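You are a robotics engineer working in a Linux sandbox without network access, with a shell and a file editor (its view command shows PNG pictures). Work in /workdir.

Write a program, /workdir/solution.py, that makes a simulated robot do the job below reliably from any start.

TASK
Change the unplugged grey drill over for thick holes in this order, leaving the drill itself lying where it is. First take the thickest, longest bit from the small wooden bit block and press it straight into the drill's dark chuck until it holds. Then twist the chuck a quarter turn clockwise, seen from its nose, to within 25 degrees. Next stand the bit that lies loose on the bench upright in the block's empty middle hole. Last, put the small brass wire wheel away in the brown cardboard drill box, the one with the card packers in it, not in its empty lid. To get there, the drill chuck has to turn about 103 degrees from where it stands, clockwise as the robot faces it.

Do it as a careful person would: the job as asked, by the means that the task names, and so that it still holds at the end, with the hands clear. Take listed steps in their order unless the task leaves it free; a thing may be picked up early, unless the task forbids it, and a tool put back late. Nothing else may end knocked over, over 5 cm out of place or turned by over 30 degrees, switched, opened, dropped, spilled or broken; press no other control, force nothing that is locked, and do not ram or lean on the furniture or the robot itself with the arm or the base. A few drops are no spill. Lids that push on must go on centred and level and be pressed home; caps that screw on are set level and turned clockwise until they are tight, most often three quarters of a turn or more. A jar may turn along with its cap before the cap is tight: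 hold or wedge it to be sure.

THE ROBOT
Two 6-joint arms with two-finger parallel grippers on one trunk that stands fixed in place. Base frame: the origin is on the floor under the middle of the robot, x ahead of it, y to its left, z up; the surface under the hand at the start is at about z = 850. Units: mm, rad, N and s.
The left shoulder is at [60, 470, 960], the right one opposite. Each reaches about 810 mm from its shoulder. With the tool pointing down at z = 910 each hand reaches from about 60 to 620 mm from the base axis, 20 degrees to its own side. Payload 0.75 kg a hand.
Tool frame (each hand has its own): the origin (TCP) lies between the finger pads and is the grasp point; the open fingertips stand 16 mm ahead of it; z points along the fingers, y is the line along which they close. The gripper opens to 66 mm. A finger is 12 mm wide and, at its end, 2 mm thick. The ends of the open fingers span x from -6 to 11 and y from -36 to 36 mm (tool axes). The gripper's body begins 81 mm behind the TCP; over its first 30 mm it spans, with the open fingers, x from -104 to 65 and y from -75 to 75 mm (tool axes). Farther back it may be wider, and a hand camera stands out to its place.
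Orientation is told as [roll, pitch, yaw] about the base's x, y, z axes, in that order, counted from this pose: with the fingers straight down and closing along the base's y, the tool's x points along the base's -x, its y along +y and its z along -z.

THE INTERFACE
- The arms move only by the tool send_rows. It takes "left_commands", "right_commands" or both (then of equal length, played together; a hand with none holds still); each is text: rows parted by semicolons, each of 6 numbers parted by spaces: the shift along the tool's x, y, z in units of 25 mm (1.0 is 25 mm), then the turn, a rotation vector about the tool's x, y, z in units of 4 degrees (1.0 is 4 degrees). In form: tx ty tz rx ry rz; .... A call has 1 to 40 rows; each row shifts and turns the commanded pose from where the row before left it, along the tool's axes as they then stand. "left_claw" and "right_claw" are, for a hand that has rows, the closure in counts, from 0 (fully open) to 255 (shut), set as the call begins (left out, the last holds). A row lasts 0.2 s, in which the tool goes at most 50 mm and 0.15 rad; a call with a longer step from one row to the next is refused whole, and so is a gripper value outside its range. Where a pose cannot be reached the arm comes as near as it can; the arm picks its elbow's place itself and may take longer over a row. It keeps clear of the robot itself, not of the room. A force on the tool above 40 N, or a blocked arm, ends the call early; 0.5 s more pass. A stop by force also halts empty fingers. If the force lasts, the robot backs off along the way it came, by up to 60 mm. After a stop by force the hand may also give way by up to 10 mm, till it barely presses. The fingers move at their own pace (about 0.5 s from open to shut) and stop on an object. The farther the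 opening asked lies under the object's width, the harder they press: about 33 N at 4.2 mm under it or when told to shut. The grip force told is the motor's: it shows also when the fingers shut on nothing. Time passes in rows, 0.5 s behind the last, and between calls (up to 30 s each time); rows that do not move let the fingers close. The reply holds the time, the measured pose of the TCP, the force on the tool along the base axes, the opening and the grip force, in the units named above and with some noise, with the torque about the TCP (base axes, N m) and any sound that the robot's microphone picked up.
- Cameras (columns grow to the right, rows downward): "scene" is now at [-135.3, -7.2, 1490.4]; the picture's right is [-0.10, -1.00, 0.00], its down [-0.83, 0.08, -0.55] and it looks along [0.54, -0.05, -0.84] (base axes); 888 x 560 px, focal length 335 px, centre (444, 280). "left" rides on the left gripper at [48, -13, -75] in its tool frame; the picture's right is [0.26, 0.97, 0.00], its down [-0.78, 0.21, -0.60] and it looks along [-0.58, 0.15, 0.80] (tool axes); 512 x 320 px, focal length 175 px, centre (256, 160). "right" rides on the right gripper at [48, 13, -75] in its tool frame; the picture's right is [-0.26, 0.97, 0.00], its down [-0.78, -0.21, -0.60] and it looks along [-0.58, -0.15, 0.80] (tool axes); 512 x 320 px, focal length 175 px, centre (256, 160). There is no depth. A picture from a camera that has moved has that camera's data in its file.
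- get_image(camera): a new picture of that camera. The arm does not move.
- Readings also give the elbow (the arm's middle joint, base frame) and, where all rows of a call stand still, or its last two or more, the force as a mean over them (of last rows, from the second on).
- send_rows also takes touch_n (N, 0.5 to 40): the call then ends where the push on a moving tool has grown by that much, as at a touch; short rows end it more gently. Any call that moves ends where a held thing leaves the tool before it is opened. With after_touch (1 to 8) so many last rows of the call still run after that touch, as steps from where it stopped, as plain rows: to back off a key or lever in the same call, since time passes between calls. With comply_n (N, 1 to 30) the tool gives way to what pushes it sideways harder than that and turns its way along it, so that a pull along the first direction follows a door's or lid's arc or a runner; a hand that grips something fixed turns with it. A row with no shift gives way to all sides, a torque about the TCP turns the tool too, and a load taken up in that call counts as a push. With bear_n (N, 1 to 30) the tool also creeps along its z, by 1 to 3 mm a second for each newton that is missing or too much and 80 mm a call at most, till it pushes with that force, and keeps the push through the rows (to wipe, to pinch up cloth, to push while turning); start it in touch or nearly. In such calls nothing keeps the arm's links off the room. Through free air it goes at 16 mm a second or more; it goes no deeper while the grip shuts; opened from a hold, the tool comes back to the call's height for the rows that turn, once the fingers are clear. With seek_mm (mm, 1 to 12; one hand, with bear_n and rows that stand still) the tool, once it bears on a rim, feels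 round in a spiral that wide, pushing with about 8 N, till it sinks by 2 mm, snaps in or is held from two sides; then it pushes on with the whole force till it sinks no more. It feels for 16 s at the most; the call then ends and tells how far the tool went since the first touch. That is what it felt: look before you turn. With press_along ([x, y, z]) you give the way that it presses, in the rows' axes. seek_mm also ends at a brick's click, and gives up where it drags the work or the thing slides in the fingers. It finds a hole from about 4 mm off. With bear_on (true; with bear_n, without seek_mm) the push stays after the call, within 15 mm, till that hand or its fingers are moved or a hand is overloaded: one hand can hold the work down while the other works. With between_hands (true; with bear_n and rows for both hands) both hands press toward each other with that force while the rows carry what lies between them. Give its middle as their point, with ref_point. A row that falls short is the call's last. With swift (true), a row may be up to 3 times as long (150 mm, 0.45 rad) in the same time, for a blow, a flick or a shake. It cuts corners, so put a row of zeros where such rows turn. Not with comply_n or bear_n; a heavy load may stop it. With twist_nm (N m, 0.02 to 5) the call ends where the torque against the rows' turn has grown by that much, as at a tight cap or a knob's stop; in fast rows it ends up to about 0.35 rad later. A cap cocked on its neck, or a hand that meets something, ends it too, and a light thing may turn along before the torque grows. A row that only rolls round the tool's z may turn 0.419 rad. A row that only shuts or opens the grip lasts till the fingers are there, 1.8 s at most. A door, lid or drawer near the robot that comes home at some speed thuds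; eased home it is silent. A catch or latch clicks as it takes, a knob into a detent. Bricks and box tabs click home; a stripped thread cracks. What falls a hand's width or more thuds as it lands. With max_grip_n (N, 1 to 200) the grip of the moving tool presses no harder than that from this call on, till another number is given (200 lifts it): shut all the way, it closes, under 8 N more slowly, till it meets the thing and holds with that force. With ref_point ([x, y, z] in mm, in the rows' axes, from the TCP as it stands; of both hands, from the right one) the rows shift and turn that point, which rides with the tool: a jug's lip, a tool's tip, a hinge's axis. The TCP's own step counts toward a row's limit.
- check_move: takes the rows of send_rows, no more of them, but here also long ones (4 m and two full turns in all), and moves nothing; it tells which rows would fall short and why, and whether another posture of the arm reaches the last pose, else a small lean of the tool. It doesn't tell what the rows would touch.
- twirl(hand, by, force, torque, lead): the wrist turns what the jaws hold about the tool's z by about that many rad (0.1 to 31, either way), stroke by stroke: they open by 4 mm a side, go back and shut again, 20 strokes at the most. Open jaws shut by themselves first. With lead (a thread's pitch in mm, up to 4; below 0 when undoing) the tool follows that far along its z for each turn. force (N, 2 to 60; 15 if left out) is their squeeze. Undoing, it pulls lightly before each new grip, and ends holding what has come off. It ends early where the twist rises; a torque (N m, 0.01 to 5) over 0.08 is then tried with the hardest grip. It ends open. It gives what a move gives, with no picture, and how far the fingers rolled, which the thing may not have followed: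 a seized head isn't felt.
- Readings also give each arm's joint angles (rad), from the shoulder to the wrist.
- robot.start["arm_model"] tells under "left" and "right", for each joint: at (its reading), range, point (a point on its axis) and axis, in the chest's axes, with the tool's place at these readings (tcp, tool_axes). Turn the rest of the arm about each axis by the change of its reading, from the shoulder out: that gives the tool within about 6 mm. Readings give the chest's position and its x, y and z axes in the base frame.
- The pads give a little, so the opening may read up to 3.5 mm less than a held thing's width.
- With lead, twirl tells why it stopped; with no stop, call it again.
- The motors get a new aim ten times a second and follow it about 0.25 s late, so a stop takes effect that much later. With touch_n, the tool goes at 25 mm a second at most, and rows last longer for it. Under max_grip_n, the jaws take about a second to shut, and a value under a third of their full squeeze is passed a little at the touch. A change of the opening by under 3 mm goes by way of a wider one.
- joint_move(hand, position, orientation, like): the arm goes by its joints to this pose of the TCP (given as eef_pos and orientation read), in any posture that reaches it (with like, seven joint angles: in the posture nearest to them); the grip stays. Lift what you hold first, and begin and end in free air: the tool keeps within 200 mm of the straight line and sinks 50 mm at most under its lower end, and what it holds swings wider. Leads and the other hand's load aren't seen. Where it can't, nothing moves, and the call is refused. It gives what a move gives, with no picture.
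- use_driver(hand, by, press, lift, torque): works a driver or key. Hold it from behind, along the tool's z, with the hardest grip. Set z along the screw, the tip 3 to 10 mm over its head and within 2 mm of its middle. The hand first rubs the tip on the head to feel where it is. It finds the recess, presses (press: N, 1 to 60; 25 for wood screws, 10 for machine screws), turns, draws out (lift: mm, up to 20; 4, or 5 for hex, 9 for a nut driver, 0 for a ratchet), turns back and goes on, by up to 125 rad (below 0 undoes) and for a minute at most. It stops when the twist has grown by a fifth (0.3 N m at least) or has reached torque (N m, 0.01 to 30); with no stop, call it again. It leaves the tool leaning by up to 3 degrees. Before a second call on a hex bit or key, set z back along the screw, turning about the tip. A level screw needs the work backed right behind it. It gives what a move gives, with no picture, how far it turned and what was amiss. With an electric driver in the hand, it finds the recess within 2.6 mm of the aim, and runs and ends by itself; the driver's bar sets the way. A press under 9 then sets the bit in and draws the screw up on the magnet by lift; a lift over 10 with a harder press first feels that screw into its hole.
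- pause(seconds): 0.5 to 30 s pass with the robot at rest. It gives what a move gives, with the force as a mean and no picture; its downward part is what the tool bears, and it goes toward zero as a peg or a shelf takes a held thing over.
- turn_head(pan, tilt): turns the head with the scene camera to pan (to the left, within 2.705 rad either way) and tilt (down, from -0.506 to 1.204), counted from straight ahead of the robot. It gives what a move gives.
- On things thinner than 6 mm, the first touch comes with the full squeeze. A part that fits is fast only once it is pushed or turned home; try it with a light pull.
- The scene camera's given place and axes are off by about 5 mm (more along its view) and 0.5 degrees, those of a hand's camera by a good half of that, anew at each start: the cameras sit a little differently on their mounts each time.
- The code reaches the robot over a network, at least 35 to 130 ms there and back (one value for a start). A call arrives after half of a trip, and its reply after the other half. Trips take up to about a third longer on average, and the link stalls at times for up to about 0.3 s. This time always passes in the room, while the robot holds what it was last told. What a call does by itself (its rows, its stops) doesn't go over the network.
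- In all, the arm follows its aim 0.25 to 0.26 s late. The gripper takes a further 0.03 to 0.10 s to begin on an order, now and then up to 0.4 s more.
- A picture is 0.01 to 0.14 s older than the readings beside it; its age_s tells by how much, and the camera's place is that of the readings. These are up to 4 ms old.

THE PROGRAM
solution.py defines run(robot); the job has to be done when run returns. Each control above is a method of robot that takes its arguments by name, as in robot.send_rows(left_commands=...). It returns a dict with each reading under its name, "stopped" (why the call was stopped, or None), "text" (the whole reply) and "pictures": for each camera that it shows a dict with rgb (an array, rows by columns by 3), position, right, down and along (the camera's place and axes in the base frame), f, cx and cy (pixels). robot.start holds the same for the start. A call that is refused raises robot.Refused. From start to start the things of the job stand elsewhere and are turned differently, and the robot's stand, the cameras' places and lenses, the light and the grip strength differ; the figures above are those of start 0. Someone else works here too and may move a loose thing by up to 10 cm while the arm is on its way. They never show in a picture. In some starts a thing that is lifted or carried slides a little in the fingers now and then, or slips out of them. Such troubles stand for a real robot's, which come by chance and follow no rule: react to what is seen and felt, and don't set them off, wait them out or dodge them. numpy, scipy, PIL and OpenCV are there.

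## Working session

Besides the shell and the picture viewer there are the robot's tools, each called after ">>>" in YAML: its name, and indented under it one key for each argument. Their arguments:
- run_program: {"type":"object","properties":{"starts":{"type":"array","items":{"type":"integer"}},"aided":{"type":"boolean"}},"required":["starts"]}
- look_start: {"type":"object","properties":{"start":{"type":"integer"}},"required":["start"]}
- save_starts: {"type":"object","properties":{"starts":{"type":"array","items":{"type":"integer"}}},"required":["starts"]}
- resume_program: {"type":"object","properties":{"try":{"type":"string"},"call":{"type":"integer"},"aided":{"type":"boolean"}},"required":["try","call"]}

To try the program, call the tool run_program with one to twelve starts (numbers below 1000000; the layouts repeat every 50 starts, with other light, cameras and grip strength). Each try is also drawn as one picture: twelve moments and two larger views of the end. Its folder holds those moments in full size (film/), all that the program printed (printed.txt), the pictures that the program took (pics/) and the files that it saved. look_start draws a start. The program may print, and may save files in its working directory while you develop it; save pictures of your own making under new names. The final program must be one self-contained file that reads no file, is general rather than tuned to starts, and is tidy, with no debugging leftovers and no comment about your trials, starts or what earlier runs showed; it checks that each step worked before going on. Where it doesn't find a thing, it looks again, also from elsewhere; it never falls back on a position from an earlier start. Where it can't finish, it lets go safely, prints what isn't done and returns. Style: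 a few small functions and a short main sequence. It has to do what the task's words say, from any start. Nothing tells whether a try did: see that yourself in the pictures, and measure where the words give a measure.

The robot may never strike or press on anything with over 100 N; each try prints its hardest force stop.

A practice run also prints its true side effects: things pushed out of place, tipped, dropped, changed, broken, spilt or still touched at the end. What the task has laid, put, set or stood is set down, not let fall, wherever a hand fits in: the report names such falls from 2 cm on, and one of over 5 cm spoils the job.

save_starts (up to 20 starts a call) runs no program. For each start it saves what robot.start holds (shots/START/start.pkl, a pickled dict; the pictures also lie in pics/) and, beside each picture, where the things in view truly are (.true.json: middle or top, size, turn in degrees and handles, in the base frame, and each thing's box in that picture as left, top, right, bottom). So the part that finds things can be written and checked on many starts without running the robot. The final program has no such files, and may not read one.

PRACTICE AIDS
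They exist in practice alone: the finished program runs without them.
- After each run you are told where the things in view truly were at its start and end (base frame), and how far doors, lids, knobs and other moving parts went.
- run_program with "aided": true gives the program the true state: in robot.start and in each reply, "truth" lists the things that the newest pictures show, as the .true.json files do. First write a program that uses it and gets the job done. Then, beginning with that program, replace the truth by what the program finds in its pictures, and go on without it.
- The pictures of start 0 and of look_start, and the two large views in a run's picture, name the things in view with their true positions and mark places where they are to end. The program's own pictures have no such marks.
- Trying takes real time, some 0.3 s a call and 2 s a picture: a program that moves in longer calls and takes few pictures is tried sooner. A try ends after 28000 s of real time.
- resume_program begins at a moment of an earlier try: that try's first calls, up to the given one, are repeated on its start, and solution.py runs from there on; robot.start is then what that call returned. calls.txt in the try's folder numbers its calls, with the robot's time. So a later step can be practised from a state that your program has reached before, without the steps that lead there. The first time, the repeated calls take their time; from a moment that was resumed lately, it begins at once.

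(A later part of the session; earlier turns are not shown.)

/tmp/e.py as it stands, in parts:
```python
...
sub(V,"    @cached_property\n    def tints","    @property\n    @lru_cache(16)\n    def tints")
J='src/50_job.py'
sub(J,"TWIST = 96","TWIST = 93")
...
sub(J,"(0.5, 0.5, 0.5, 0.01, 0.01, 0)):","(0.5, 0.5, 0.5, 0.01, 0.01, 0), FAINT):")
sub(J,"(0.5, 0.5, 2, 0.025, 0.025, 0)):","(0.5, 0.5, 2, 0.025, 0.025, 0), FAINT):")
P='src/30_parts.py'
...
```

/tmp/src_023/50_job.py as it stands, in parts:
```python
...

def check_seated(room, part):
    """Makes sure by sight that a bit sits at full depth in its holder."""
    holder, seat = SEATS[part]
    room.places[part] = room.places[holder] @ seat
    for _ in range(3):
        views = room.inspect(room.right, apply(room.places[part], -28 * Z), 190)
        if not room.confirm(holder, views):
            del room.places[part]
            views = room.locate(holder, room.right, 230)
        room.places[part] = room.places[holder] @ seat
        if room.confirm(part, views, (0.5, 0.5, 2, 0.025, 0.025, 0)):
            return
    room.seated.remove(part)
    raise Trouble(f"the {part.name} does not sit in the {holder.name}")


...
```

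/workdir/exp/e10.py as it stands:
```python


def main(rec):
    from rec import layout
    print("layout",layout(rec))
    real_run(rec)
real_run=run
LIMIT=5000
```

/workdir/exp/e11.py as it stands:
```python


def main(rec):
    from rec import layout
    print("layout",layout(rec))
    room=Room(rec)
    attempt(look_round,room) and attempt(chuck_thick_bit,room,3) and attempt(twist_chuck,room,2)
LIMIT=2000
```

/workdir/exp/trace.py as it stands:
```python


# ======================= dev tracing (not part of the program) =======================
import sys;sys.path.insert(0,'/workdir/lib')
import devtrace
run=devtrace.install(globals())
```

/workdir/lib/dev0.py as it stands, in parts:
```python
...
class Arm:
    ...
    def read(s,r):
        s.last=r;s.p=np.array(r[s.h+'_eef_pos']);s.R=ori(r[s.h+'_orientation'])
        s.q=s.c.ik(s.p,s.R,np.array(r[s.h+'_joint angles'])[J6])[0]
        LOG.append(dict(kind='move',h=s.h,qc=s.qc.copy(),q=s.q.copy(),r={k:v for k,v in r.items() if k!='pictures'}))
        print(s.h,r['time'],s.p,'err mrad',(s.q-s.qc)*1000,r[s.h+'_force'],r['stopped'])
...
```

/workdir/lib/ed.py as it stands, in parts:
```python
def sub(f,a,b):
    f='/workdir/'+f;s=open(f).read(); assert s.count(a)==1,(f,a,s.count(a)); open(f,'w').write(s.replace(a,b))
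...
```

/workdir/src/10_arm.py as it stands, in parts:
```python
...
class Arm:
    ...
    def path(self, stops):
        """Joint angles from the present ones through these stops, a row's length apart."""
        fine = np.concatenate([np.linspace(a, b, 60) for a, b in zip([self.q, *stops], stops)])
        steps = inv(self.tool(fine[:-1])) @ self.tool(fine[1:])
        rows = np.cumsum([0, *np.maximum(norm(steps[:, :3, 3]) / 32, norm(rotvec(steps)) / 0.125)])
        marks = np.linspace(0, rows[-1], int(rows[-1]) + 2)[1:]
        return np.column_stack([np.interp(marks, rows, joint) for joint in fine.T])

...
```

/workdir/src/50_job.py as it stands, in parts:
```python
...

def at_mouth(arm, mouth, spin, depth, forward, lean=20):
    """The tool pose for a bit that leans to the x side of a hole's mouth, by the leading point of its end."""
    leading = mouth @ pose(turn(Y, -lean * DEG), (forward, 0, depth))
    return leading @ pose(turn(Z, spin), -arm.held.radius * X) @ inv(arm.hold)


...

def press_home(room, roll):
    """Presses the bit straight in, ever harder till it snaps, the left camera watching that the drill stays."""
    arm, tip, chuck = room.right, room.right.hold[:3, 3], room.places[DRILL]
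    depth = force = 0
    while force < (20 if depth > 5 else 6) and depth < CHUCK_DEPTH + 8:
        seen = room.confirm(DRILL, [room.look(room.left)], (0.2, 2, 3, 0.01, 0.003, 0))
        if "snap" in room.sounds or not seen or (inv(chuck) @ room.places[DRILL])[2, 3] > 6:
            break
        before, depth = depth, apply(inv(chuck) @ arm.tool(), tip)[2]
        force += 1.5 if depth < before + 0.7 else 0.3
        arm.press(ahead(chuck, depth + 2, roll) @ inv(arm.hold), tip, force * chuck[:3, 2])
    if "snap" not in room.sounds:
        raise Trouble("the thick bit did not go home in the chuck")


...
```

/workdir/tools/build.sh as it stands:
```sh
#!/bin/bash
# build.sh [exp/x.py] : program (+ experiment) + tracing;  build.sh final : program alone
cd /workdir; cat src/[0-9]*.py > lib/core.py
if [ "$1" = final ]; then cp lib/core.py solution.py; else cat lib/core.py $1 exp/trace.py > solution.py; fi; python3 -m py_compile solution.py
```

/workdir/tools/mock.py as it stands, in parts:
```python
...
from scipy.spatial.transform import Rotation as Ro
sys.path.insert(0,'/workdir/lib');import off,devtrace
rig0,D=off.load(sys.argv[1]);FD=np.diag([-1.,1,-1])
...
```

```bash
cd /workdir && python3 - <<'E'
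import sys;sys.path.insert(0,'/workdir/lib')
from ed import *
o=open('/tmp/src_023/50_job.py').read();cs=o[o.index('def check_seated'):o.index('def press_home')]
sub('src/50_job.py','def at_mouth',cs+'def at_mouth')
s=open('/tmp/e.py').read();J='src/50_job.py'
exec(s[s.index('sub(J,"(0.5, 0.5, 2, 0.025'):])
E
tools/build.sh exp/e10.py && timeout 500 python3 tools/mock.py 021_start4; grep -E "Trying|done|END|Error|choose" /tmp/mock/out.txt | cut -c1-200
```

```text
[  60    73 cpu  21 v34] choose take right clear [36 15 41 25 42 99 26 99] q [ 0.84  1.02  0.6  -0.83  1.43  1.52]
[  76   103 cpu  22 v37] choose insert_thick_bit right clear [20 22 41 49 54 34 99 99  2] q [ 1.18  0.67  1.49 -0.89  0.72 -1.2 ] 0.26
[  80   112 cpu  24 v38] choose inspect left clear [18 22 41 31 33 99 42 99] q [-0.81  0.85  0.88 -0.44  1.16 -0.07]
[  83   117 cpu  24 v39] choose inspect left clear [40 19 99 21 47 84 99 99] q [-0.68  1.05  0.73 -0.81  1.61 -2.51]
[ 127   158 cpu  27 v51] choose plan_stroke right clear [ 7  2 17  4 22 26 32 99] q [ 0.99  0.66  1.26 -0.41  0.81 -1.82] [-10  30   1] 0.41
[ 137   173 cpu  29 v52] choose plan_stroke right clear [ 7  2 17  4 22 26 32 99] q [ 0.99  0.66  1.26 -0.41  0.81 -1.82] [-10  30   1] 0.41
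[ 147   188 cpu  30 v53] choose plan_stroke right clear [ 7  2 17  4 22 26 32 99] q [ 0.99  0.66  1.26 -0.41  0.81 -1.82] [-10  30   1] 0.41
[ 157   202 cpu  32 v54] choose plan_stroke right clear [ 7  2 17  4 22 26 32 99] q [ 0.99  0.66  1.26 -0.41  0.81 -1.82] [-10  30   1] 0.41
[ 180   228 cpu  34 v60] choose take right clear [ 0  0 38 38 79 52 99 99] q [ 0.77  0.27  1.87 -0.3   0.79 -2.14]
[ 189   240 cpu  34 v61] choose insert_loose_bit right clear [84 88 99 99 99 99 99 99 87] q [ 0.87  0.36  1.67  0.12  0.51 -2.22]
[ 206   265 cpu  38 v66] choose insert_loose_bit right clear [18  0 22  0 14 99  3 49  1] q [ 0.99  0.64  1.7  -1.62  0.97  2.27] 5.5 4.45
[ 236   315 cpu  40 v72] choose take left clear [18 21 41 31 82 31 99 99] q [-1.14  0.69  1.26  0.85  1.21  1.36]
[ 250   331 cpu  41 v75] choose set_down left clear [13 14 30 23 25 99 13 99  3] q [-0.39  0.86  0.85  0.22  1.11 -0.41]
The job is done.
[ 265   355 cpu  42 v79] END real 37 s rss 363
```

```bash
cd /workdir && tools/build.sh exp/e11.py
```

```text
(no output)
```

>>> run_program:
  starts: [15,16,18,22,26,30]
  aided: true

```text
start 15: the program ran to its end; ended at 327 s after 235 calls; force stops 0; side effects: bit tipped; bit is still touched; picture: runs/024_start15/film.png
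truly, at the start (base frame, mm): drill chuck nose middle [355.0, 34.0, 874.0], turned 92.0 degrees; drill chuck middle [374.0, 27.0, 877.0], turned to 12.8 degrees (shut 0.0, open 360.0); medium drill bit middle [316.0, -180.0, 853.0], turned -90.0 degrees; bit block slot top [469.0, -205.0, 857.0], turned -172.0 degrees; wire wheel middle [266.0, 271.0, 874.0], turned 25.0 degrees; cardboard drill box top [619.0, 310.0, 853.0], turned -85.0 degrees; thick drill bit middle [427.0, -211.0, 911.0], turned -172.0 degrees; drill trigger middle [518.0, 22.0, 896.0], slid to -0.0 (shut 0.0, open 7.0); electric drill middle [485.0, 21.0, 892.0], turned -21.0 degrees; drill bit block middle [469.0, -205.0, 865.0], turned -172.0 degrees; thin drill bit middle [511.0, -199.0, 899.0], turned -172.0 degrees; grey drill cord middle [547.0, 20.0, 911.0]; drill plug middle [567.0, -114.0, 872.0], turned -102.0 degrees; cardboard drill box middle [619.0, 310.0, 887.0], turned -85.0 degrees
truly, at the end (base frame, mm): drill chuck nose middle [370.0, 55.0, 874.0], turned 92.0 degrees; drill chuck middle [390.0, 50.0, 876.0], turned to 14.0 degrees (shut 0.0, open 360.0); medium drill bit middle [316.0, -180.0, 853.0], turned -90.0 degrees; bit block slot top [468.0, -205.0, 857.0], turned -172.0 degrees; wire wheel middle [266.0, 271.0, 874.0], turned 25.0 degrees; thick drill bit middle [312.0, 73.0, 875.0], turned -104.0 degrees; electric drill middle [501.0, 57.0, 889.0], turned -15.0 degrees; drill trigger middle [534.0, 61.0, 893.0], slid to -0.0 (shut 0.0, open 7.0); grey drill cord middle [561.0, 62.0, 907.0]; drill plug middle [582.0, -81.0, 872.0], turned -98.0 degrees; drill bit block middle [468.0, -205.0, 865.0], turned -172.0 degrees; thin drill bit middle [510.0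, -199.0, 899.0], turned -172.0 degrees; cardboard drill box middle [619.0, 310.0, 887.0], turned -85.0 degrees; card scrap middle [505.0, 439.0, 851.0], turned -70.0 degrees; small card packer middle [713.0, 223.0, 867.0], turned -85.0 degrees; long card packer middle [685.0, 334.0, 871.0], turned -85.0 degrees
truly, parts that move: drill chuck turns from 0 (shut) to 360 (open) degrees: 12.8 at the start, 12.5 to 14 on the way, 14 at the end; drill trigger slides from 0 (shut) to 7 (open) mm: -0 at the start, -0 to 3.2 on the way, -0 at the end; inner bench outlet switch turns from 0 (shut) to 48 (open) degrees: 0 at the start, 0 to 0 on the way, 0 at the end; blue charger black clamp lever turns from 0 (shut) to 28 (open) degrees: -0 at the start, -0 to -0 on the way, -0 at the end; multimeter dial turns from 0 (shut) to 180 (open) degrees: 0 at the start, 0 to 0 on the way, 0 at the end

start 16: the program ran to its end; ended at 395 s after 271 calls; force stops 0; side effects: none; picture: runs/024_start16/film.png
truly, at the start (base frame, mm): drill chuck nose middle [352.0, 26.0, 875.0], turned 95.0 degrees; drill chuck middle [371.0, 20.0, 877.0], turned to 12.9 degrees (shut 0.0, open 360.0); medium drill bit middle [316.0, -180.0, 853.0], turned -90.0 degrees; bit block slot top [462.0, -95.0, 857.0], turned -178.0 degrees; wire wheel middle [256.0, 264.0, 874.0], turned 15.0 degrees; cardboard drill box top [619.0, 310.0, 853.0], turned -85.0 degrees; thick drill bit middle [420.0, -97.0, 911.0], turned -179.0 degrees; drill bit block middle [462.0, -95.0, 865.0], turned -178.0 degrees; thin drill bit middle [503.0, -94.0, 899.0], turned -154.0 degrees; electric drill middle [482.0, 22.0, 892.0], turned -17.0 degrees; drill trigger middle [515.0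, 25.0, 896.0], slid to -0.0 (shut 0.0, open 7.0); grey drill cord middle [545.0, 25.0, 911.0]; drill plug middle [584.0, -109.0, 872.0], turned -96.0 degrees
truly, at the end (base frame, mm): drill chuck nose middle [357.0, 34.0, 875.0], turned -108.0 degrees; drill chuck middle [376.0, 28.0, 877.0], turned to -79.0 degrees (shut 0.0, open 360.0); medium drill bit middle [316.0, -180.0, 853.0], turned -90.0 degrees; wire wheel middle [256.0, 264.0, 874.0], turned 15.0 degrees; cardboard drill box top [619.0, 310.0, 853.0], turned -85.0 degrees; thick drill bit middle [311.0, 48.0, 871.0], turned 61.0 degrees; drill bit block middle [461.0, -95.0, 865.0], turned -178.0 degrees; electric drill middle [487.0, 31.0, 891.0], turned -17.0 degrees; thin drill bit middle [503.0, -94.0, 899.0], turned -154.0 degrees; drill trigger middle [520.0, 34.0, 896.0], slid to -0.0 (shut 0.0, open 7.0); grey drill cord middle [548.0, 34.0, 909.0]; drill plug middle [588.0, -103.0, 872.0], turned -93.0 degrees; cardboard box lid middle [598.0, 565.0, 926.0], turned -85.0 degrees; wood chip middle [543.0, -395.0, 852.0], turned -120.0 degrees; timber batten middle [300.0, 820.0, 870.0], turned -88.0 degrees; cardboard drill box middle [619.0, 310.0, 887.0], turned -85.0 degrees
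truly, parts that move: drill chuck turns from 0 (shut) to 360 (open) degrees: 12.9 at the start, -79 to 15.9 on the way, -79 at the end; drill trigger slides from 0 (shut) to 7 (open) mm: -0 at the start, -0 to 0.9 on the way, -0 at the end; inner bench outlet switch turns from 0 (shut) to 48 (open) degrees: 0 at the start, 0 to 0 on the way, 0 at the end; blue charger black clamp lever turns from 0 (shut) to 28 (open) degrees: -0 at the start, -0 to -0 on the way, -0 at the end; blue charger red clamp lever turns from 0 (shut) to 28 (open) degrees: -0 at the start, -0 to -0 on the way, -0 at the end; start key slides from 0 (shut) to 2 (open) mm: -0 at the start, -0 to -0 on the way, -0 at the end; multimeter dial turns from 0 (shut) to 180 (open) degrees: 0 at the start, 0 to 0 on the way, 0 at the end

start 18: the program ran to its end; ended at 349 s after 203 calls; force stops 0; side effects: none; picture: runs/024_start18/film.png
truly, at the start (base frame, mm): drill chuck nose middle [367.0, 31.0, 883.0], turned 89.0 degrees; drill chuck middle [387.0, 31.0, 883.0], turned to 1.0 degrees (shut 0.0, open 360.0); medium drill bit middle [316.0, -180.0, 853.0], turned -90.0 degrees; bit block slot top [414.0, -76.0, 857.0], turned 13.0 degrees; wire wheel middle [257.0, 243.0, 874.0], turned -141.0 degrees; cardboard drill box top [619.0, 310.0, 853.0], turned -85.0 degrees; thin drill bit middle [373.0, -85.0, 899.0], turned 13.0 degrees; thick drill bit middle [455.0, -67.0, 911.0], turned 13.0 degrees; drill bit block middle [414.0, -76.0, 865.0], turned 13.0 degrees; electric drill middle [494.0, 64.0, 877.0], turned -1.0 degrees; drill trigger middle [525.0, 76.0, 874.0], slid to -0.0 (shut 0.0, open 7.0); grey drill cord middle [535.0, -152.0, 893.0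]; drill plug middle [584.0, -100.0, 871.0], turned -90.0 degrees; cardboard drill box middle [619.0, 310.0, 887.0], turned -85.0 degrees
truly, at the end (base frame, mm): drill chuck nose middle [367.0, 30.0, 884.0], turned -91.0 degrees; drill chuck middle [387.0, 30.0, 884.0], turned to -93.8 degrees (shut 0.0, open 360.0); medium drill bit middle [316.0, -180.0, 853.0], turned -90.0 degrees; bit block slot top [413.0, -76.0, 857.0], turned 13.0 degrees; wire wheel middle [257.0, 243.0, 874.0], turned -141.0 degrees; cardboard drill box top [619.0, 310.0, 853.0], turned -85.0 degrees; thin drill bit middle [372.0, -86.0, 899.0], turned 13.0 degrees; thick drill bit middle [319.0, 31.0, 884.0], turned 89.0 degrees; drill bit block middle [413.0, -76.0, 865.0], turned 13.0 degrees; electric drill middle [494.0, 64.0, 877.0], turned -1.0 degrees; drill trigger middle [525.0, 76.0, 874.0], slid to -0.0 (shut 0.0, open 7.0); grey drill cord middle [535.0, -151.0, 893.0]; cardboard box lid middle [598.0, 565.0, 926.0], turned -85.0 degrees; timber batten middle [300.0, 820.0, 870.0], turned -88.0 degrees; wood chip middle [543.0, -395.0, 852.0], turned -120.0 degrees; cardboard drill box middle [619.0, 310.0, 887.0], turned -85.0 degrees
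truly, parts that move: drill chuck turns from 0 (shut) to 360 (open) degrees: 1 at the start, -93.8 to 1.1 on the way, -93.8 at the end; drill trigger slides from 0 (shut) to 7 (open) mm: -0 at the start, -0 to -0 on the way, -0 at the end; inner bench outlet switch turns from 0 (shut) to 48 (open) degrees: 0 at the start, 0 to 0 on the way, 0 at the end; blue charger black clamp lever turns from 0 (shut) to 28 (open) degrees: -0 at the start, -0 to -0 on the way, -0 at the end; blue charger red clamp lever turns from 0 (shut) to 28 (open) degrees: -0 at the start, -0 to -0 on the way, -0 at the end; multimeter dial turns from 0 (shut) to 180 (open) degrees: 0 at the start, 0 to 0 on the way, 0 at the end

start 22: the program ran to its end; ended at 331 s after 247 calls; force stops 0; side effects: bit tipped; bit is still touched; picture: runs/024_start22/film.png
truly, at the start (base frame, mm): drill chuck nose middle [355.0, -16.0, 874.0], turned 92.0 degrees; drill chuck middle [374.0, -23.0, 877.0], turned to 12.8 degrees (shut 0.0, open 360.0); medium drill bit middle [316.0, -230.0, 853.0], turned -90.0 degrees; wire wheel middle [304.0, 179.0, 874.0], turned -119.0 degrees; cardboard drill box top [619.0, 260.0, 853.0], turned -85.0 degrees; thin drill bit middle [416.0, -180.0, 899.0], turned -17.0 degrees; thick drill bit middle [496.0, -204.0, 911.0], turned -17.0 degrees; drill bit block middle [456.0, -192.0, 865.0], turned -17.0 degrees; electric drill middle [485.0, -29.0, 892.0], turned -21.0 degrees; drill trigger middle [518.0, -28.0, 896.0], slid to -0.0 (shut 0.0, open 7.0); grey drill cord middle [547.0, -30.0, 911.0]; drill plug middle [567.0, -164.0, 872.0], turned -102.0 degrees; cardboard drill box middle [619.0, 260.0, 887.0], turned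 -85.0 degrees
truly, at the end (base frame, mm): drill chuck nose middle [357.0, -15.0, 875.0], turned 92.0 degrees; drill chuck middle [376.0, -22.0, 877.0], turned to 12.7 degrees (shut 0.0, open 360.0); medium drill bit middle [316.0, -230.0, 853.0], turned -90.0 degrees; wire wheel middle [304.0, 179.0, 874.0], turned -119.0 degrees; thick drill bit middle [301.0, 7.0, 871.0], turned 71.0 degrees; electric drill middle [487.0, -27.0, 891.0], turned -21.0 degrees; drill trigger middle [520.0, -26.0, 896.0], slid to -0.0 (shut 0.0, open 7.0); thin drill bit middle [415.0, -180.0, 899.0], turned -17.0 degrees; grey drill cord middle [548.0, -27.0, 911.0]; drill bit block middle [456.0, -192.0, 865.0], turned -17.0 degrees; drill plug middle [568.0, -164.0, 872.0], turned -101.0 degrees; cardboard drill box middle [619.0, 260.0, 887.0], turned -85.0 degrees; small card packer middle [713.0, 173.0, 867.0], turned -85.0 degrees; long card packer middle [685.0, 284.0, 871.0], turned -85.0 degrees
truly, parts that move: drill chuck turns from 0 (shut) to 360 (open) degrees: 12.8 at the start, 12.7 to 12.9 on the way, 12.7 at the end; drill trigger slides from 0 (shut) to 7 (open) mm: -0 at the start, -0 to 0.1 on the way, -0 at the end; inner bench outlet switch turns from 0 (shut) to 48 (open) degrees: 0 at the start, 0 to 0 on the way, 0 at the end; blue charger black clamp lever turns from 0 (shut) to 28 (open) degrees: -0 at the start, -0 to -0 on the way, -0 at the end; start key slides from 0 (shut) to 2 (open) mm: -0 at the start, -0 to -0 on the way, -0 at the end; multimeter dial turns from 0 (shut) to 180 (open) degrees: 0 at the start, 0 to 0 on the way, 0 at the end

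start 26: the program ran to its end; ended at 349 s after 208 calls; force stops 0; side effects: none; picture: runs/024_start26/film.png
truly, at the start (base frame, mm): drill chuck nose middle [367.0, 29.0, 883.0], turned 90.0 degrees; drill chuck middle [388.0, 29.0, 883.0], turned to 1.0 degrees (shut 0.0, open 360.0); medium drill bit middle [316.0, -180.0, 853.0], turned -90.0 degrees; bit block slot top [348.0, -92.0, 857.0], turned -165.0 degrees; wire wheel middle [393.0, 212.0, 874.0], turned -96.0 degrees; cardboard drill box top [619.0, 310.0, 853.0], turned -85.0 degrees; thick drill bit middle [307.0, -103.0, 911.0], turned -165.0 degrees; thin drill bit middle [389.0, -81.0, 899.0], turned -165.0 degrees; drill bit block middle [348.0, -92.0, 865.0], turned -165.0 degrees; electric drill middle [494.0, 63.0, 877.0], turned 0.0 degrees; drill trigger middle [525.0, 75.0, 874.0], slid to -0.0 (shut 0.0, open 7.0); grey drill cord middle [534.0, -148.0, 892.0]; drill plug middle [584.0, -100.0, 871.0], turned -90.0 degrees; cardboard drill box middle [619.0, 310.0, 887.0], turned -85.0 degrees
truly, at the end (base frame, mm): drill chuck nose middle [368.0, 29.0, 884.0], turned -91.0 degrees; drill chuck middle [388.0, 28.0, 884.0], turned to -91.8 degrees (shut 0.0, open 360.0); medium drill bit middle [316.0, -180.0, 853.0], turned -90.0 degrees; bit block slot top [347.0, -92.0, 857.0], turned -165.0 degrees; wire wheel middle [393.0, 212.0, 874.0], turned -96.0 degrees; cardboard drill box top [619.0, 310.0, 853.0], turned -85.0 degrees; thin drill bit middle [388.0, -81.0, 899.0], turned -165.0 degrees; thick drill bit middle [320.0, 29.0, 884.0], turned 89.0 degrees; drill bit block middle [347.0, -92.0, 865.0], turned -165.0 degrees; electric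 drill middle [495.0, 61.0, 877.0], turned -1.0 degrees; drill trigger middle [526.0, 73.0, 874.0], slid to -0.0 (shut 0.0, open 7.0); grey drill cord middle [534.0, -148.0, 891.0]; cardboard box lid middle [598.0, 565.0, 926.0], turned -85.0 degrees; timber batten middle [300.0, 820.0, 870.0], turned -88.0 degrees; wood chip middle [543.0, -395.0, 852.0], turned -120.0 degrees; cardboard drill box middle [619.0, 310.0, 887.0], turned -85.0 degrees
truly, parts that move: drill chuck turns from 0 (shut) to 360 (open) degrees: 1 at the start, -91.8 to 1.3 on the way, -91.8 at the end; drill trigger slides from 0 (shut) to 7 (open) mm: -0 at the start, -0 to -0 on the way, -0 at the end; inner bench outlet switch turns from 0 (shut) to 48 (open) degrees: 0 at the start, 0 to 0 on the way, 0 at the end; multimeter dial turns from 0 (shut) to 180 (open) degrees: 0 at the start, 0 to 0 on the way, 0 at the end; blue charger black clamp lever turns from 0 (shut) to 28 (open) degrees: -0 at the start, -0 to -0 on the way, -0 at the end

start 30: the program ran to its end; ended at 279 s after 175 calls; force stops 0; side effects: none; picture: runs/024_start30/film.png
truly, at the start (base frame, mm): drill chuck nose middle [367.0, -70.0, 883.0], turned 90.0 degrees; drill chuck middle [387.0, -70.0, 883.0], turned to 1.0 degrees (shut 0.0, open 360.0); medium drill bit middle [316.0, -280.0, 853.0], turned -90.0 degrees; bit block slot top [393.0, -421.0, 857.0], turned -12.0 degrees; wire wheel middle [342.0, 6.0, 874.0], turned -168.0 degrees; cardboard drill box top [619.0, 210.0, 853.0], turned -85.0 degrees; thin drill bit middle [352.0, -412.0, 899.0], turned -12.0 degrees; thick drill bit middle [434.0, -430.0, 911.0], turned -12.0 degrees; drill bit block middle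 [393.0, -421.0, 865.0], turned -12.0 degrees; grey drill cord middle [543.0, -270.0, 897.0]; cardboard box lid middle [598.0, 465.0, 926.0], turned -85.0 degrees; marked pine block middle [490.0, 700.0, 867.0], turned -86.0 degrees; drill plug middle [584.0, -200.0, 871.0], turned -90.0 degrees; timber batten middle [300.0, 720.0, 870.0], turned -88.0 degrees; electric drill middle [494.0, -36.0, 877.0], turned 0.0 degrees; wood chip middle [543.0, -495.0, 852.0], turned -120.0 degrees
truly, at the end (base frame, mm): drill chuck nose middle [367.0, -66.0, 884.0], turned -92.0 degrees; drill chuck middle [388.0, -67.0, 884.0], turned to -89.3 degrees (shut 0.0, open 360.0); medium drill bit middle [316.0, -280.0, 853.0], turned -90.0 degrees; bit block slot top [393.0, -421.0, 857.0], turned -12.0 degrees; wire wheel middle [342.0, 6.0, 874.0], turned -168.0 degrees; cardboard drill box top [619.0, 210.0, 853.0], turned -85.0 degrees; thick drill bit middle [320.0, -65.0, 884.0], turned 88.0 degrees; electric drill middle [495.0, -36.0, 877.0], turned -2.0 degrees; drill trigger middle [526.0, -24.0, 874.0], slid to -0.0 (shut 0.0, open 7.0); grey drill cord middle [544.0, -269.0, 897.0]; drill plug middle [584.0, -200.0, 871.0], turned -89.0 degrees; timber batten middle [300.0, 720.0, 870.0], turned -88.0 degrees; thin drill bit middle [351.0, -412.0, 899.0], turned -12.0 degrees; drill bit block middle [393.0, -421.0, 865.0], turned -12.0 degrees; cardboard box lid middle [598.0, 465.0, 926.0], turned -85.0 degrees; marked pine block middle [490.0, 700.0, 867.0], turned -86.0 degrees
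truly, parts that move: drill chuck turns from 0 (shut) to 360 (open) degrees: 1 at the start, -89.3 to 3 on the way, -89.3 at the end; drill trigger slides from 0 (shut) to 7 (open) mm: -0 at the start, -0 to -0 on the way, -0 at the end; blue charger black clamp lever turns from 0 (shut) to 28 (open) degrees: -0 at the start, -0 to -0 on the way, -0 at the end; inner bench outlet switch turns from 0 (shut) to 48 (open) degrees: 0 at the start, 0 to 0 on the way, 0 at the end
```

```bash
cd /workdir && wc -l src/* && cat src/00_head.py src/10_arm.py
```

```text
  109 src/00_head.py
  190 src/10_arm.py
  196 src/20_view.py
  237 src/30_parts.py
  196 src/40_room.py
  280 src/50_job.py
  104 src/90_main.py
 1312 total
"""Change the drill over: thick bit into the chuck, twist the chuck, loose bit
into the block, wire wheel into the box.

The arms' readings are off by degrees, so the program first calibrates both arms
and all cameras against the grain of the bench. Everything is then measured by
fitting outlines of the known parts to the calibrated pictures.
"""
from copy import copy
from functools import cached_property, lru_cache
from itertools import product

import cv2
import numpy as np
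from numpy.linalg import inv
from scipy import ndimage
from scipy.optimize import least_squares
from scipy.spatial import cKDTree
from scipy.spatial.transform import Rotation

X, Y, Z = np.eye(3)
DEG = np.pi / 180
BENCH = 850.0
AREA_CORNER, AREA_SIZE = np.array([120.0, -640.0]), (720, 1280)


class Trouble(Exception):
    """A step did not go as planned."""


# ---------------------------------------------------------------- geometry

def norm(v):
    return np.linalg.norm(v, axis=-1)


def unit(v):
    return np.asarray(v) / norm(v)[..., None]


def turn(axis, angle=1.0):
    vectors = np.multiply.outer(angle, axis)
    return Rotation.from_rotvec(vectors.reshape(-1, 3)).as_matrix().reshape(vectors.shape + (3,))


def rotvec(matrix):
    return Rotation.from_matrix(matrix[..., :3, :3]).as_rotvec()


def heading(azimuth, elevation=0.0):
    return turn(Z, azimuth) @ turn(Y, -elevation) @ X


def pose(axes, origin):
    result = np.zeros(np.shape(axes)[:-2] + (4, 4))
    result[..., :3, :3], result[..., :3, 3], result[..., 3, 3] = axes, origin, 1
    return result


def apply(frame, points):
    return np.asarray(points) @ frame[:3, :3].T + frame[:3, 3]


def shifted(frame, shift):
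    return pose(frame[:3, :3], frame[:3, 3] + shift)


def ahead(frame, distance, spin=0.0):
    """The frame moved along its own z and spun about it."""
    return frame @ pose(turn(Z, spin), distance * Z)


def about(point, rotation):
    return pose(rotation, point - rotation @ point)


def axes_from(z, x):
    """Right-handed axes with this z and with x as near to the given one as can be."""
    y = unit(np.cross(z, x))
    return np.column_stack([np.cross(y, unit(z)), y, unit(z)])


def straight(start, end, step=20.0):
    """Poses along the straight way from start (left out) to end."""
    shift, spin = end[:3, 3] - start[:3, 3], rotvec(end @ inv(start))
    count = int(max(norm(shift), 300 * norm(spin)) / step) + 1
    share = np.arange(1, count + 1) / count
    return pose(turn(spin, share) @ start[:3, :3], start[:3, 3] + np.outer(share, shift))


def span(start, end, step):
    return np.linspace(start, end, int(np.max(np.abs(np.subtract(end, start))) / step) + 2)


def taper(near, far, step=15.0):
    """Points all through a tapered block, each end given as (z, x from, x to, y from, y to)."""
    return np.array([(x, y, z) for z, x0, x1, y0, y1 in span(near, far, step)
                     for x in span(x0, x1, step) for y in span(y0, y1, step)])


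def brick(xs, ys, zs, step=15.0):
    return taper((zs[0], *xs, *ys), (zs[1], *xs, *ys), step)


def lathe(*profile):
    """Points on a convex round piece, given by (z, radius) pairs."""
    levels = np.concatenate([span(a, b, 6) for a, b in zip(profile, profile[1:])])
    ring = heading(np.arange(24) * 15 * DEG)
    return np.concatenate([z * Z + radius * ring for z, radius in levels])


# -------------------------------------------------------------------- arms

APPROACH = 50


class Arm:
    """One arm. Poses are true ones; joint angles are those that the motors read."""

    FINGERS_DOWN = np.diag([-1.0, 1.0, -1.0])
    STIFFNESS = np.array([130, 90, 330, 60, 60, 20]) * 1000.0
    FINGER = [taper((15.5, -2.5, 8, 0, 2.5), (-30, -15, 20.5, 3, 23), 5),
              taper((-30, -15, 20.5, 3, 23), (-80, -28, 34, 6, 30), 12)]
    BODY = [brick((-32, 32), (-75, 75), (-125, -80)), brick((-112, -40), (-22, 22), (-155, -81)),
            brick((38, 65), (-28, 28), (-112, -80)), lathe((-125, 35), (-230, 38))[::5]]

    def __init__(self, robot, name, call):
        self.name, self.call = name, call
        model = robot.start["arm_model"][name]
        chest = np.round(robot.start["chest position"])
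        joints = np.array(model["point"])[[1, 3, 5]] + chest
        tool = pose(proper(np.transpose(model["tool_axes"])), model["tcp"] + chest)
        self.shoulder = joints[0]
        self.links = norm(np.diff([*joints, tool[:3, 3]], axis=0))
        self.mount = inv(tool) @ camera_pose(robot.start["pictures"][name])
        self.errors = np.zeros(18)  # of the base (6), the joints' zeros (6), the camera (6)
        self.q = self.read_joints(tool)
        self.aim, self.command = self.q, tool
        real = [0, 1, 3, 4, 5, 6]
        self.limits = np.array(model["range"])[real]
        self.limits[1:3] += (self.q - np.array(model["at"])[real])[1:3, None]
        self.limits[2, 0], self.limits[4] = 0.3, (0.3, 1.95)
        self.width, self.angles = robot.start[name + "_width"], model["at"]
        self.held = self.hold = None  # the part in the fingers, and its pose in the tool frame

    def read_chain(self, q):
        """Elbow, wrist and tool pose as the readings have them."""
        upper = turn(Z, q[..., 0]) @ turn(Y, q[..., 1])
        fore = upper @ turn(Y, q[..., 2])
        hand = fore @ turn(Z, q[..., 3]) @ turn(Y, q[..., 4]) @ turn(Z, q[..., 5])
        elbow = self.shoulder + self.links[0] * upper[..., 2]
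        wrist = elbow + self.links[1] * fore[..., 2]
        return elbow, wrist, pose(hand, wrist + self.links[2] * hand[..., 2])

    def read_joints(self, tool):
        upper, fore, hand = self.links
        w = tool[..., :3, 3] - hand * tool[..., :3, 2] - self.shoulder
        waist = np.arctan2(w[..., 1], w[..., 0])
        elbow = np.arccos(np.clip((norm(w) ** 2 - upper ** 2 - fore ** 2) / (2 * upper * fore), -1, 1))
        lean = (np.arctan2(norm(w[..., :2]), w[..., 2])
                - np.arctan2(fore * np.sin(elbow), upper + fore * np.cos(elbow)))
        m = turn(Y, -lean - elbow) @ turn(Z, -waist) @ tool[..., :3, :3]
        return np.stack([waist, lean, elbow, np.arctan2(m[..., 1, 2], m[..., 0, 2]),
                         np.arccos(np.clip(m[..., 2, 2], -1, 1)),
                         np.arctan2(m[..., 2, 1], -m[..., 2, 0])], axis=-1)

    def base(self):
        return shifted(about(self.shoulder, turn(self.errors[3:6])), self.errors[:3])

    def tool(self, q=None):
        return self.base() @ self.read_chain((self.q if q is None else q) + self.errors[6:12])[2]

    def joints(self, tool):
        return self.read_joints(inv(self.base()) @ tool) - self.errors[6:12]

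    def eye(self):
        """The camera's pose in the tool frame."""
        return self.mount @ pose(turn(self.errors[15:18]), self.errors[12:15])

    def hand(self, width):
        """The hand's convex pieces in the tool frame, fingers first."""
        return [(piece + width / 2 * Y) * (1, side, 1) for piece in self.FINGER for side in (1, -1)] + self.BODY

    def load(self):
        return [apply(self.hold, self.held.points[::3])] if self.held else []

    def pieces(self, q, width):
        """The convex pieces of hand and forearm in the room."""
        elbow, wrist = apply(self.base(), self.read_chain(q + self.errors[6:12])[:2])
        forearm = apply(pose(axes_from(elbow - wrist, Y), wrist), lathe((0, 40), (self.links[1], 40))[::5])
        return [apply(self.tool(q), piece) for piece in self.hand(width)] + [forearm]

    def slack(self, q):
        """How far the joints are from the ends of their useful range."""
        return np.minimum(q - self.limits[:, 0], self.limits[:, 1] - q).min(axis=-1)

    def levers(self, q, point=np.zeros(3)):
        """How a point of the tool moves with each joint, a row to a joint."""
        tools = self.tool(q[..., None, :] + 1e-5 * np.eye(7, 6))
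        places = tools[..., :3, :3] @ point + tools[..., :3, 3]
        return (places[..., :6, :] - places[..., 6:, :]) / 1e-5

    def lag(self, q, way):
        """How far the aim must lead joints that move this way (-1 to 1), for friction and weight."""
        reach = norm((self.read_chain(q)[1] - self.shoulder)[..., :2])
        lead = way * np.array([2.6, 0, 6, 3.3, 3.6, 3]) + self.levers(q)[..., 2] * [0, 0.004, 0.011, 0.03, 0.026, 0]
        lead[..., 1] += (way[..., 1] - 1) * (3.5 + 0.035 * reach)
        lead[..., 1:3] -= 1
        return lead / 1000

    def note(self, reply):
        axes = Rotation.from_euler("xyz", reply[self.name + "_orientation"]).as_matrix()
        self.q = self.read_joints(pose(axes @ self.FINGERS_DOWN, reply[self.name + "_eef_pos"]))
        self.width, self.angles = reply[self.name + "_width"], reply[self.name + "_joint angles"]

    def send(self, aims, **options):
        """Plays joint aims, one to a row. Rows count in 0.1 mm and mrad; the rest is carried over."""
        rows = []
        for self.aim in np.array(aims):
            for goal in straight(self.command, self.read_chain(self.aim)[2], 44):
                step = inv(self.command) @ goal
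                shift, spin = step[:3, 3].round(1), rotvec(step).round(3)
                self.command = self.command @ pose(turn(spin), shift)
                rows.append(" ".join(f"{v:.6f}" for v in [*shift / 25, *spin / (4 * DEG)]))
        for first in range(0, len(rows), 40):
            options[self.name + "_commands"] = ";".join(rows[first:first + 40])
            reply = self.call("send_rows", **options)
            if reply["stopped"]:
                self.aim, self.command = self.q, self.read_chain(self.q)[2]
                raise Trouble(f"the {self.name} arm was stopped ({reply['stopped']})")

    def nudge(self, aim):
        """Sets a nearby joint aim outright, which is steadier than a row."""
        tool = self.read_chain(aim)[2]
        angles = Rotation.from_matrix(tool[:3, :3] @ self.FINGERS_DOWN).as_euler("xyz")
        try:
            self.call("joint_move", hand=self.name, position=list(tool[:3, 3]), orientation=list(angles),
                      like=list(self.angles))
            self.aim, self.command = aim, tool
        except Trouble:
            self.send([aim])

    def gap(self, goal, point):
        return apply(goal, point) - apply(self.tool(), point)

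    def steer(self, goal, point):
        """The joint angles that bring a point of the tool to where a nearby goal has it, and each joint's way."""
        gap, levers = self.gap(goal, point), self.levers(self.q, point)
        change = self.joints(goal) - self.q
        change -= np.clip(change, -0.008, 0.008)
        change += (gap - change @ levers) @ np.linalg.pinv(levers)
        return self.q + change, np.clip(change / (np.abs(change).max() + 1e-9) * 4 * min(norm(gap), 1), -1, 1)

    def settle(self, goal, point, within, tries):
        """Nudges a point of the tool to the goal, learning by how much each joint falls short either way."""
        short = np.zeros((2, 6))
        for _ in range(tries):
            if norm(self.gap(goal, point)) > within:
                target, way = self.steer(goal, point)
                ways = np.clip([-way, way], 0, 1)
                self.nudge(target + self.lag(self.q, way) + (ways * short).sum(axis=0))
                short += 0.5 * ways * np.clip(target - self.q, -0.004, 0.004)

    def press(self, goal, point, force):
        """Steers for the goal while that point of the tool pushes with this force."""
        target, way = self.steer(goal, point)
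        self.nudge(target + self.lag(self.q, way) + self.levers(self.q, point) @ force / self.STIFFNESS)

    def relax(self):
        self.nudge(self.q + self.lag(self.q, np.zeros(6)))

    def follow(self, path):
        """Follows joint angles, leading each joint by its friction."""
        steps = np.diff([self.q, *path], axis=0)
        if np.abs(steps).max() > 1:
            raise Trouble(f"the {self.name} arm cannot go that way")
        aims = path + self.lag(path, np.clip(steps / 0.001, -1, 1))
        self.send([*aims, aims[-1]])

    def path(self, stops):
        """Joint angles from the present ones through these stops, a row's length apart."""
        fine = np.concatenate([np.linspace(a, b, 60) for a, b in zip([self.q, *stops], stops)])
        steps = inv(self.tool(fine[:-1])) @ self.tool(fine[1:])
        rows = np.cumsum([0, *np.maximum(norm(steps[:, :3, 3]) / 32, norm(rotvec(steps)) / 0.125)])
        marks = np.linspace(0, rows[-1], int(rows[-1]) + 2)[1:]
        return np.column_stack([np.interp(marks, rows, joint) for joint in fine.T])

    def move(self, goal, step=8.0):
        """Moves the tool, or what it holds, straight to where the goal has it."""
        hold = self.hold if self.held else np.eye(4)
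        self.follow(self.joints(straight(self.tool() @ hold, goal @ hold, step) @ inv(hold)))

    def grip(self, opening, force=200):
        """Sets the fingers, which lets go of what they held, and tells how wide they then stand."""
        self.held = None
        self.send([self.aim] * 3, max_grip_n=force, **{self.name + "_claw": round(255 * (1 - opening / 66))})
        return self.width

    def withdraw(self):
        self.move(ahead(self.tool(), -APPROACH))
```

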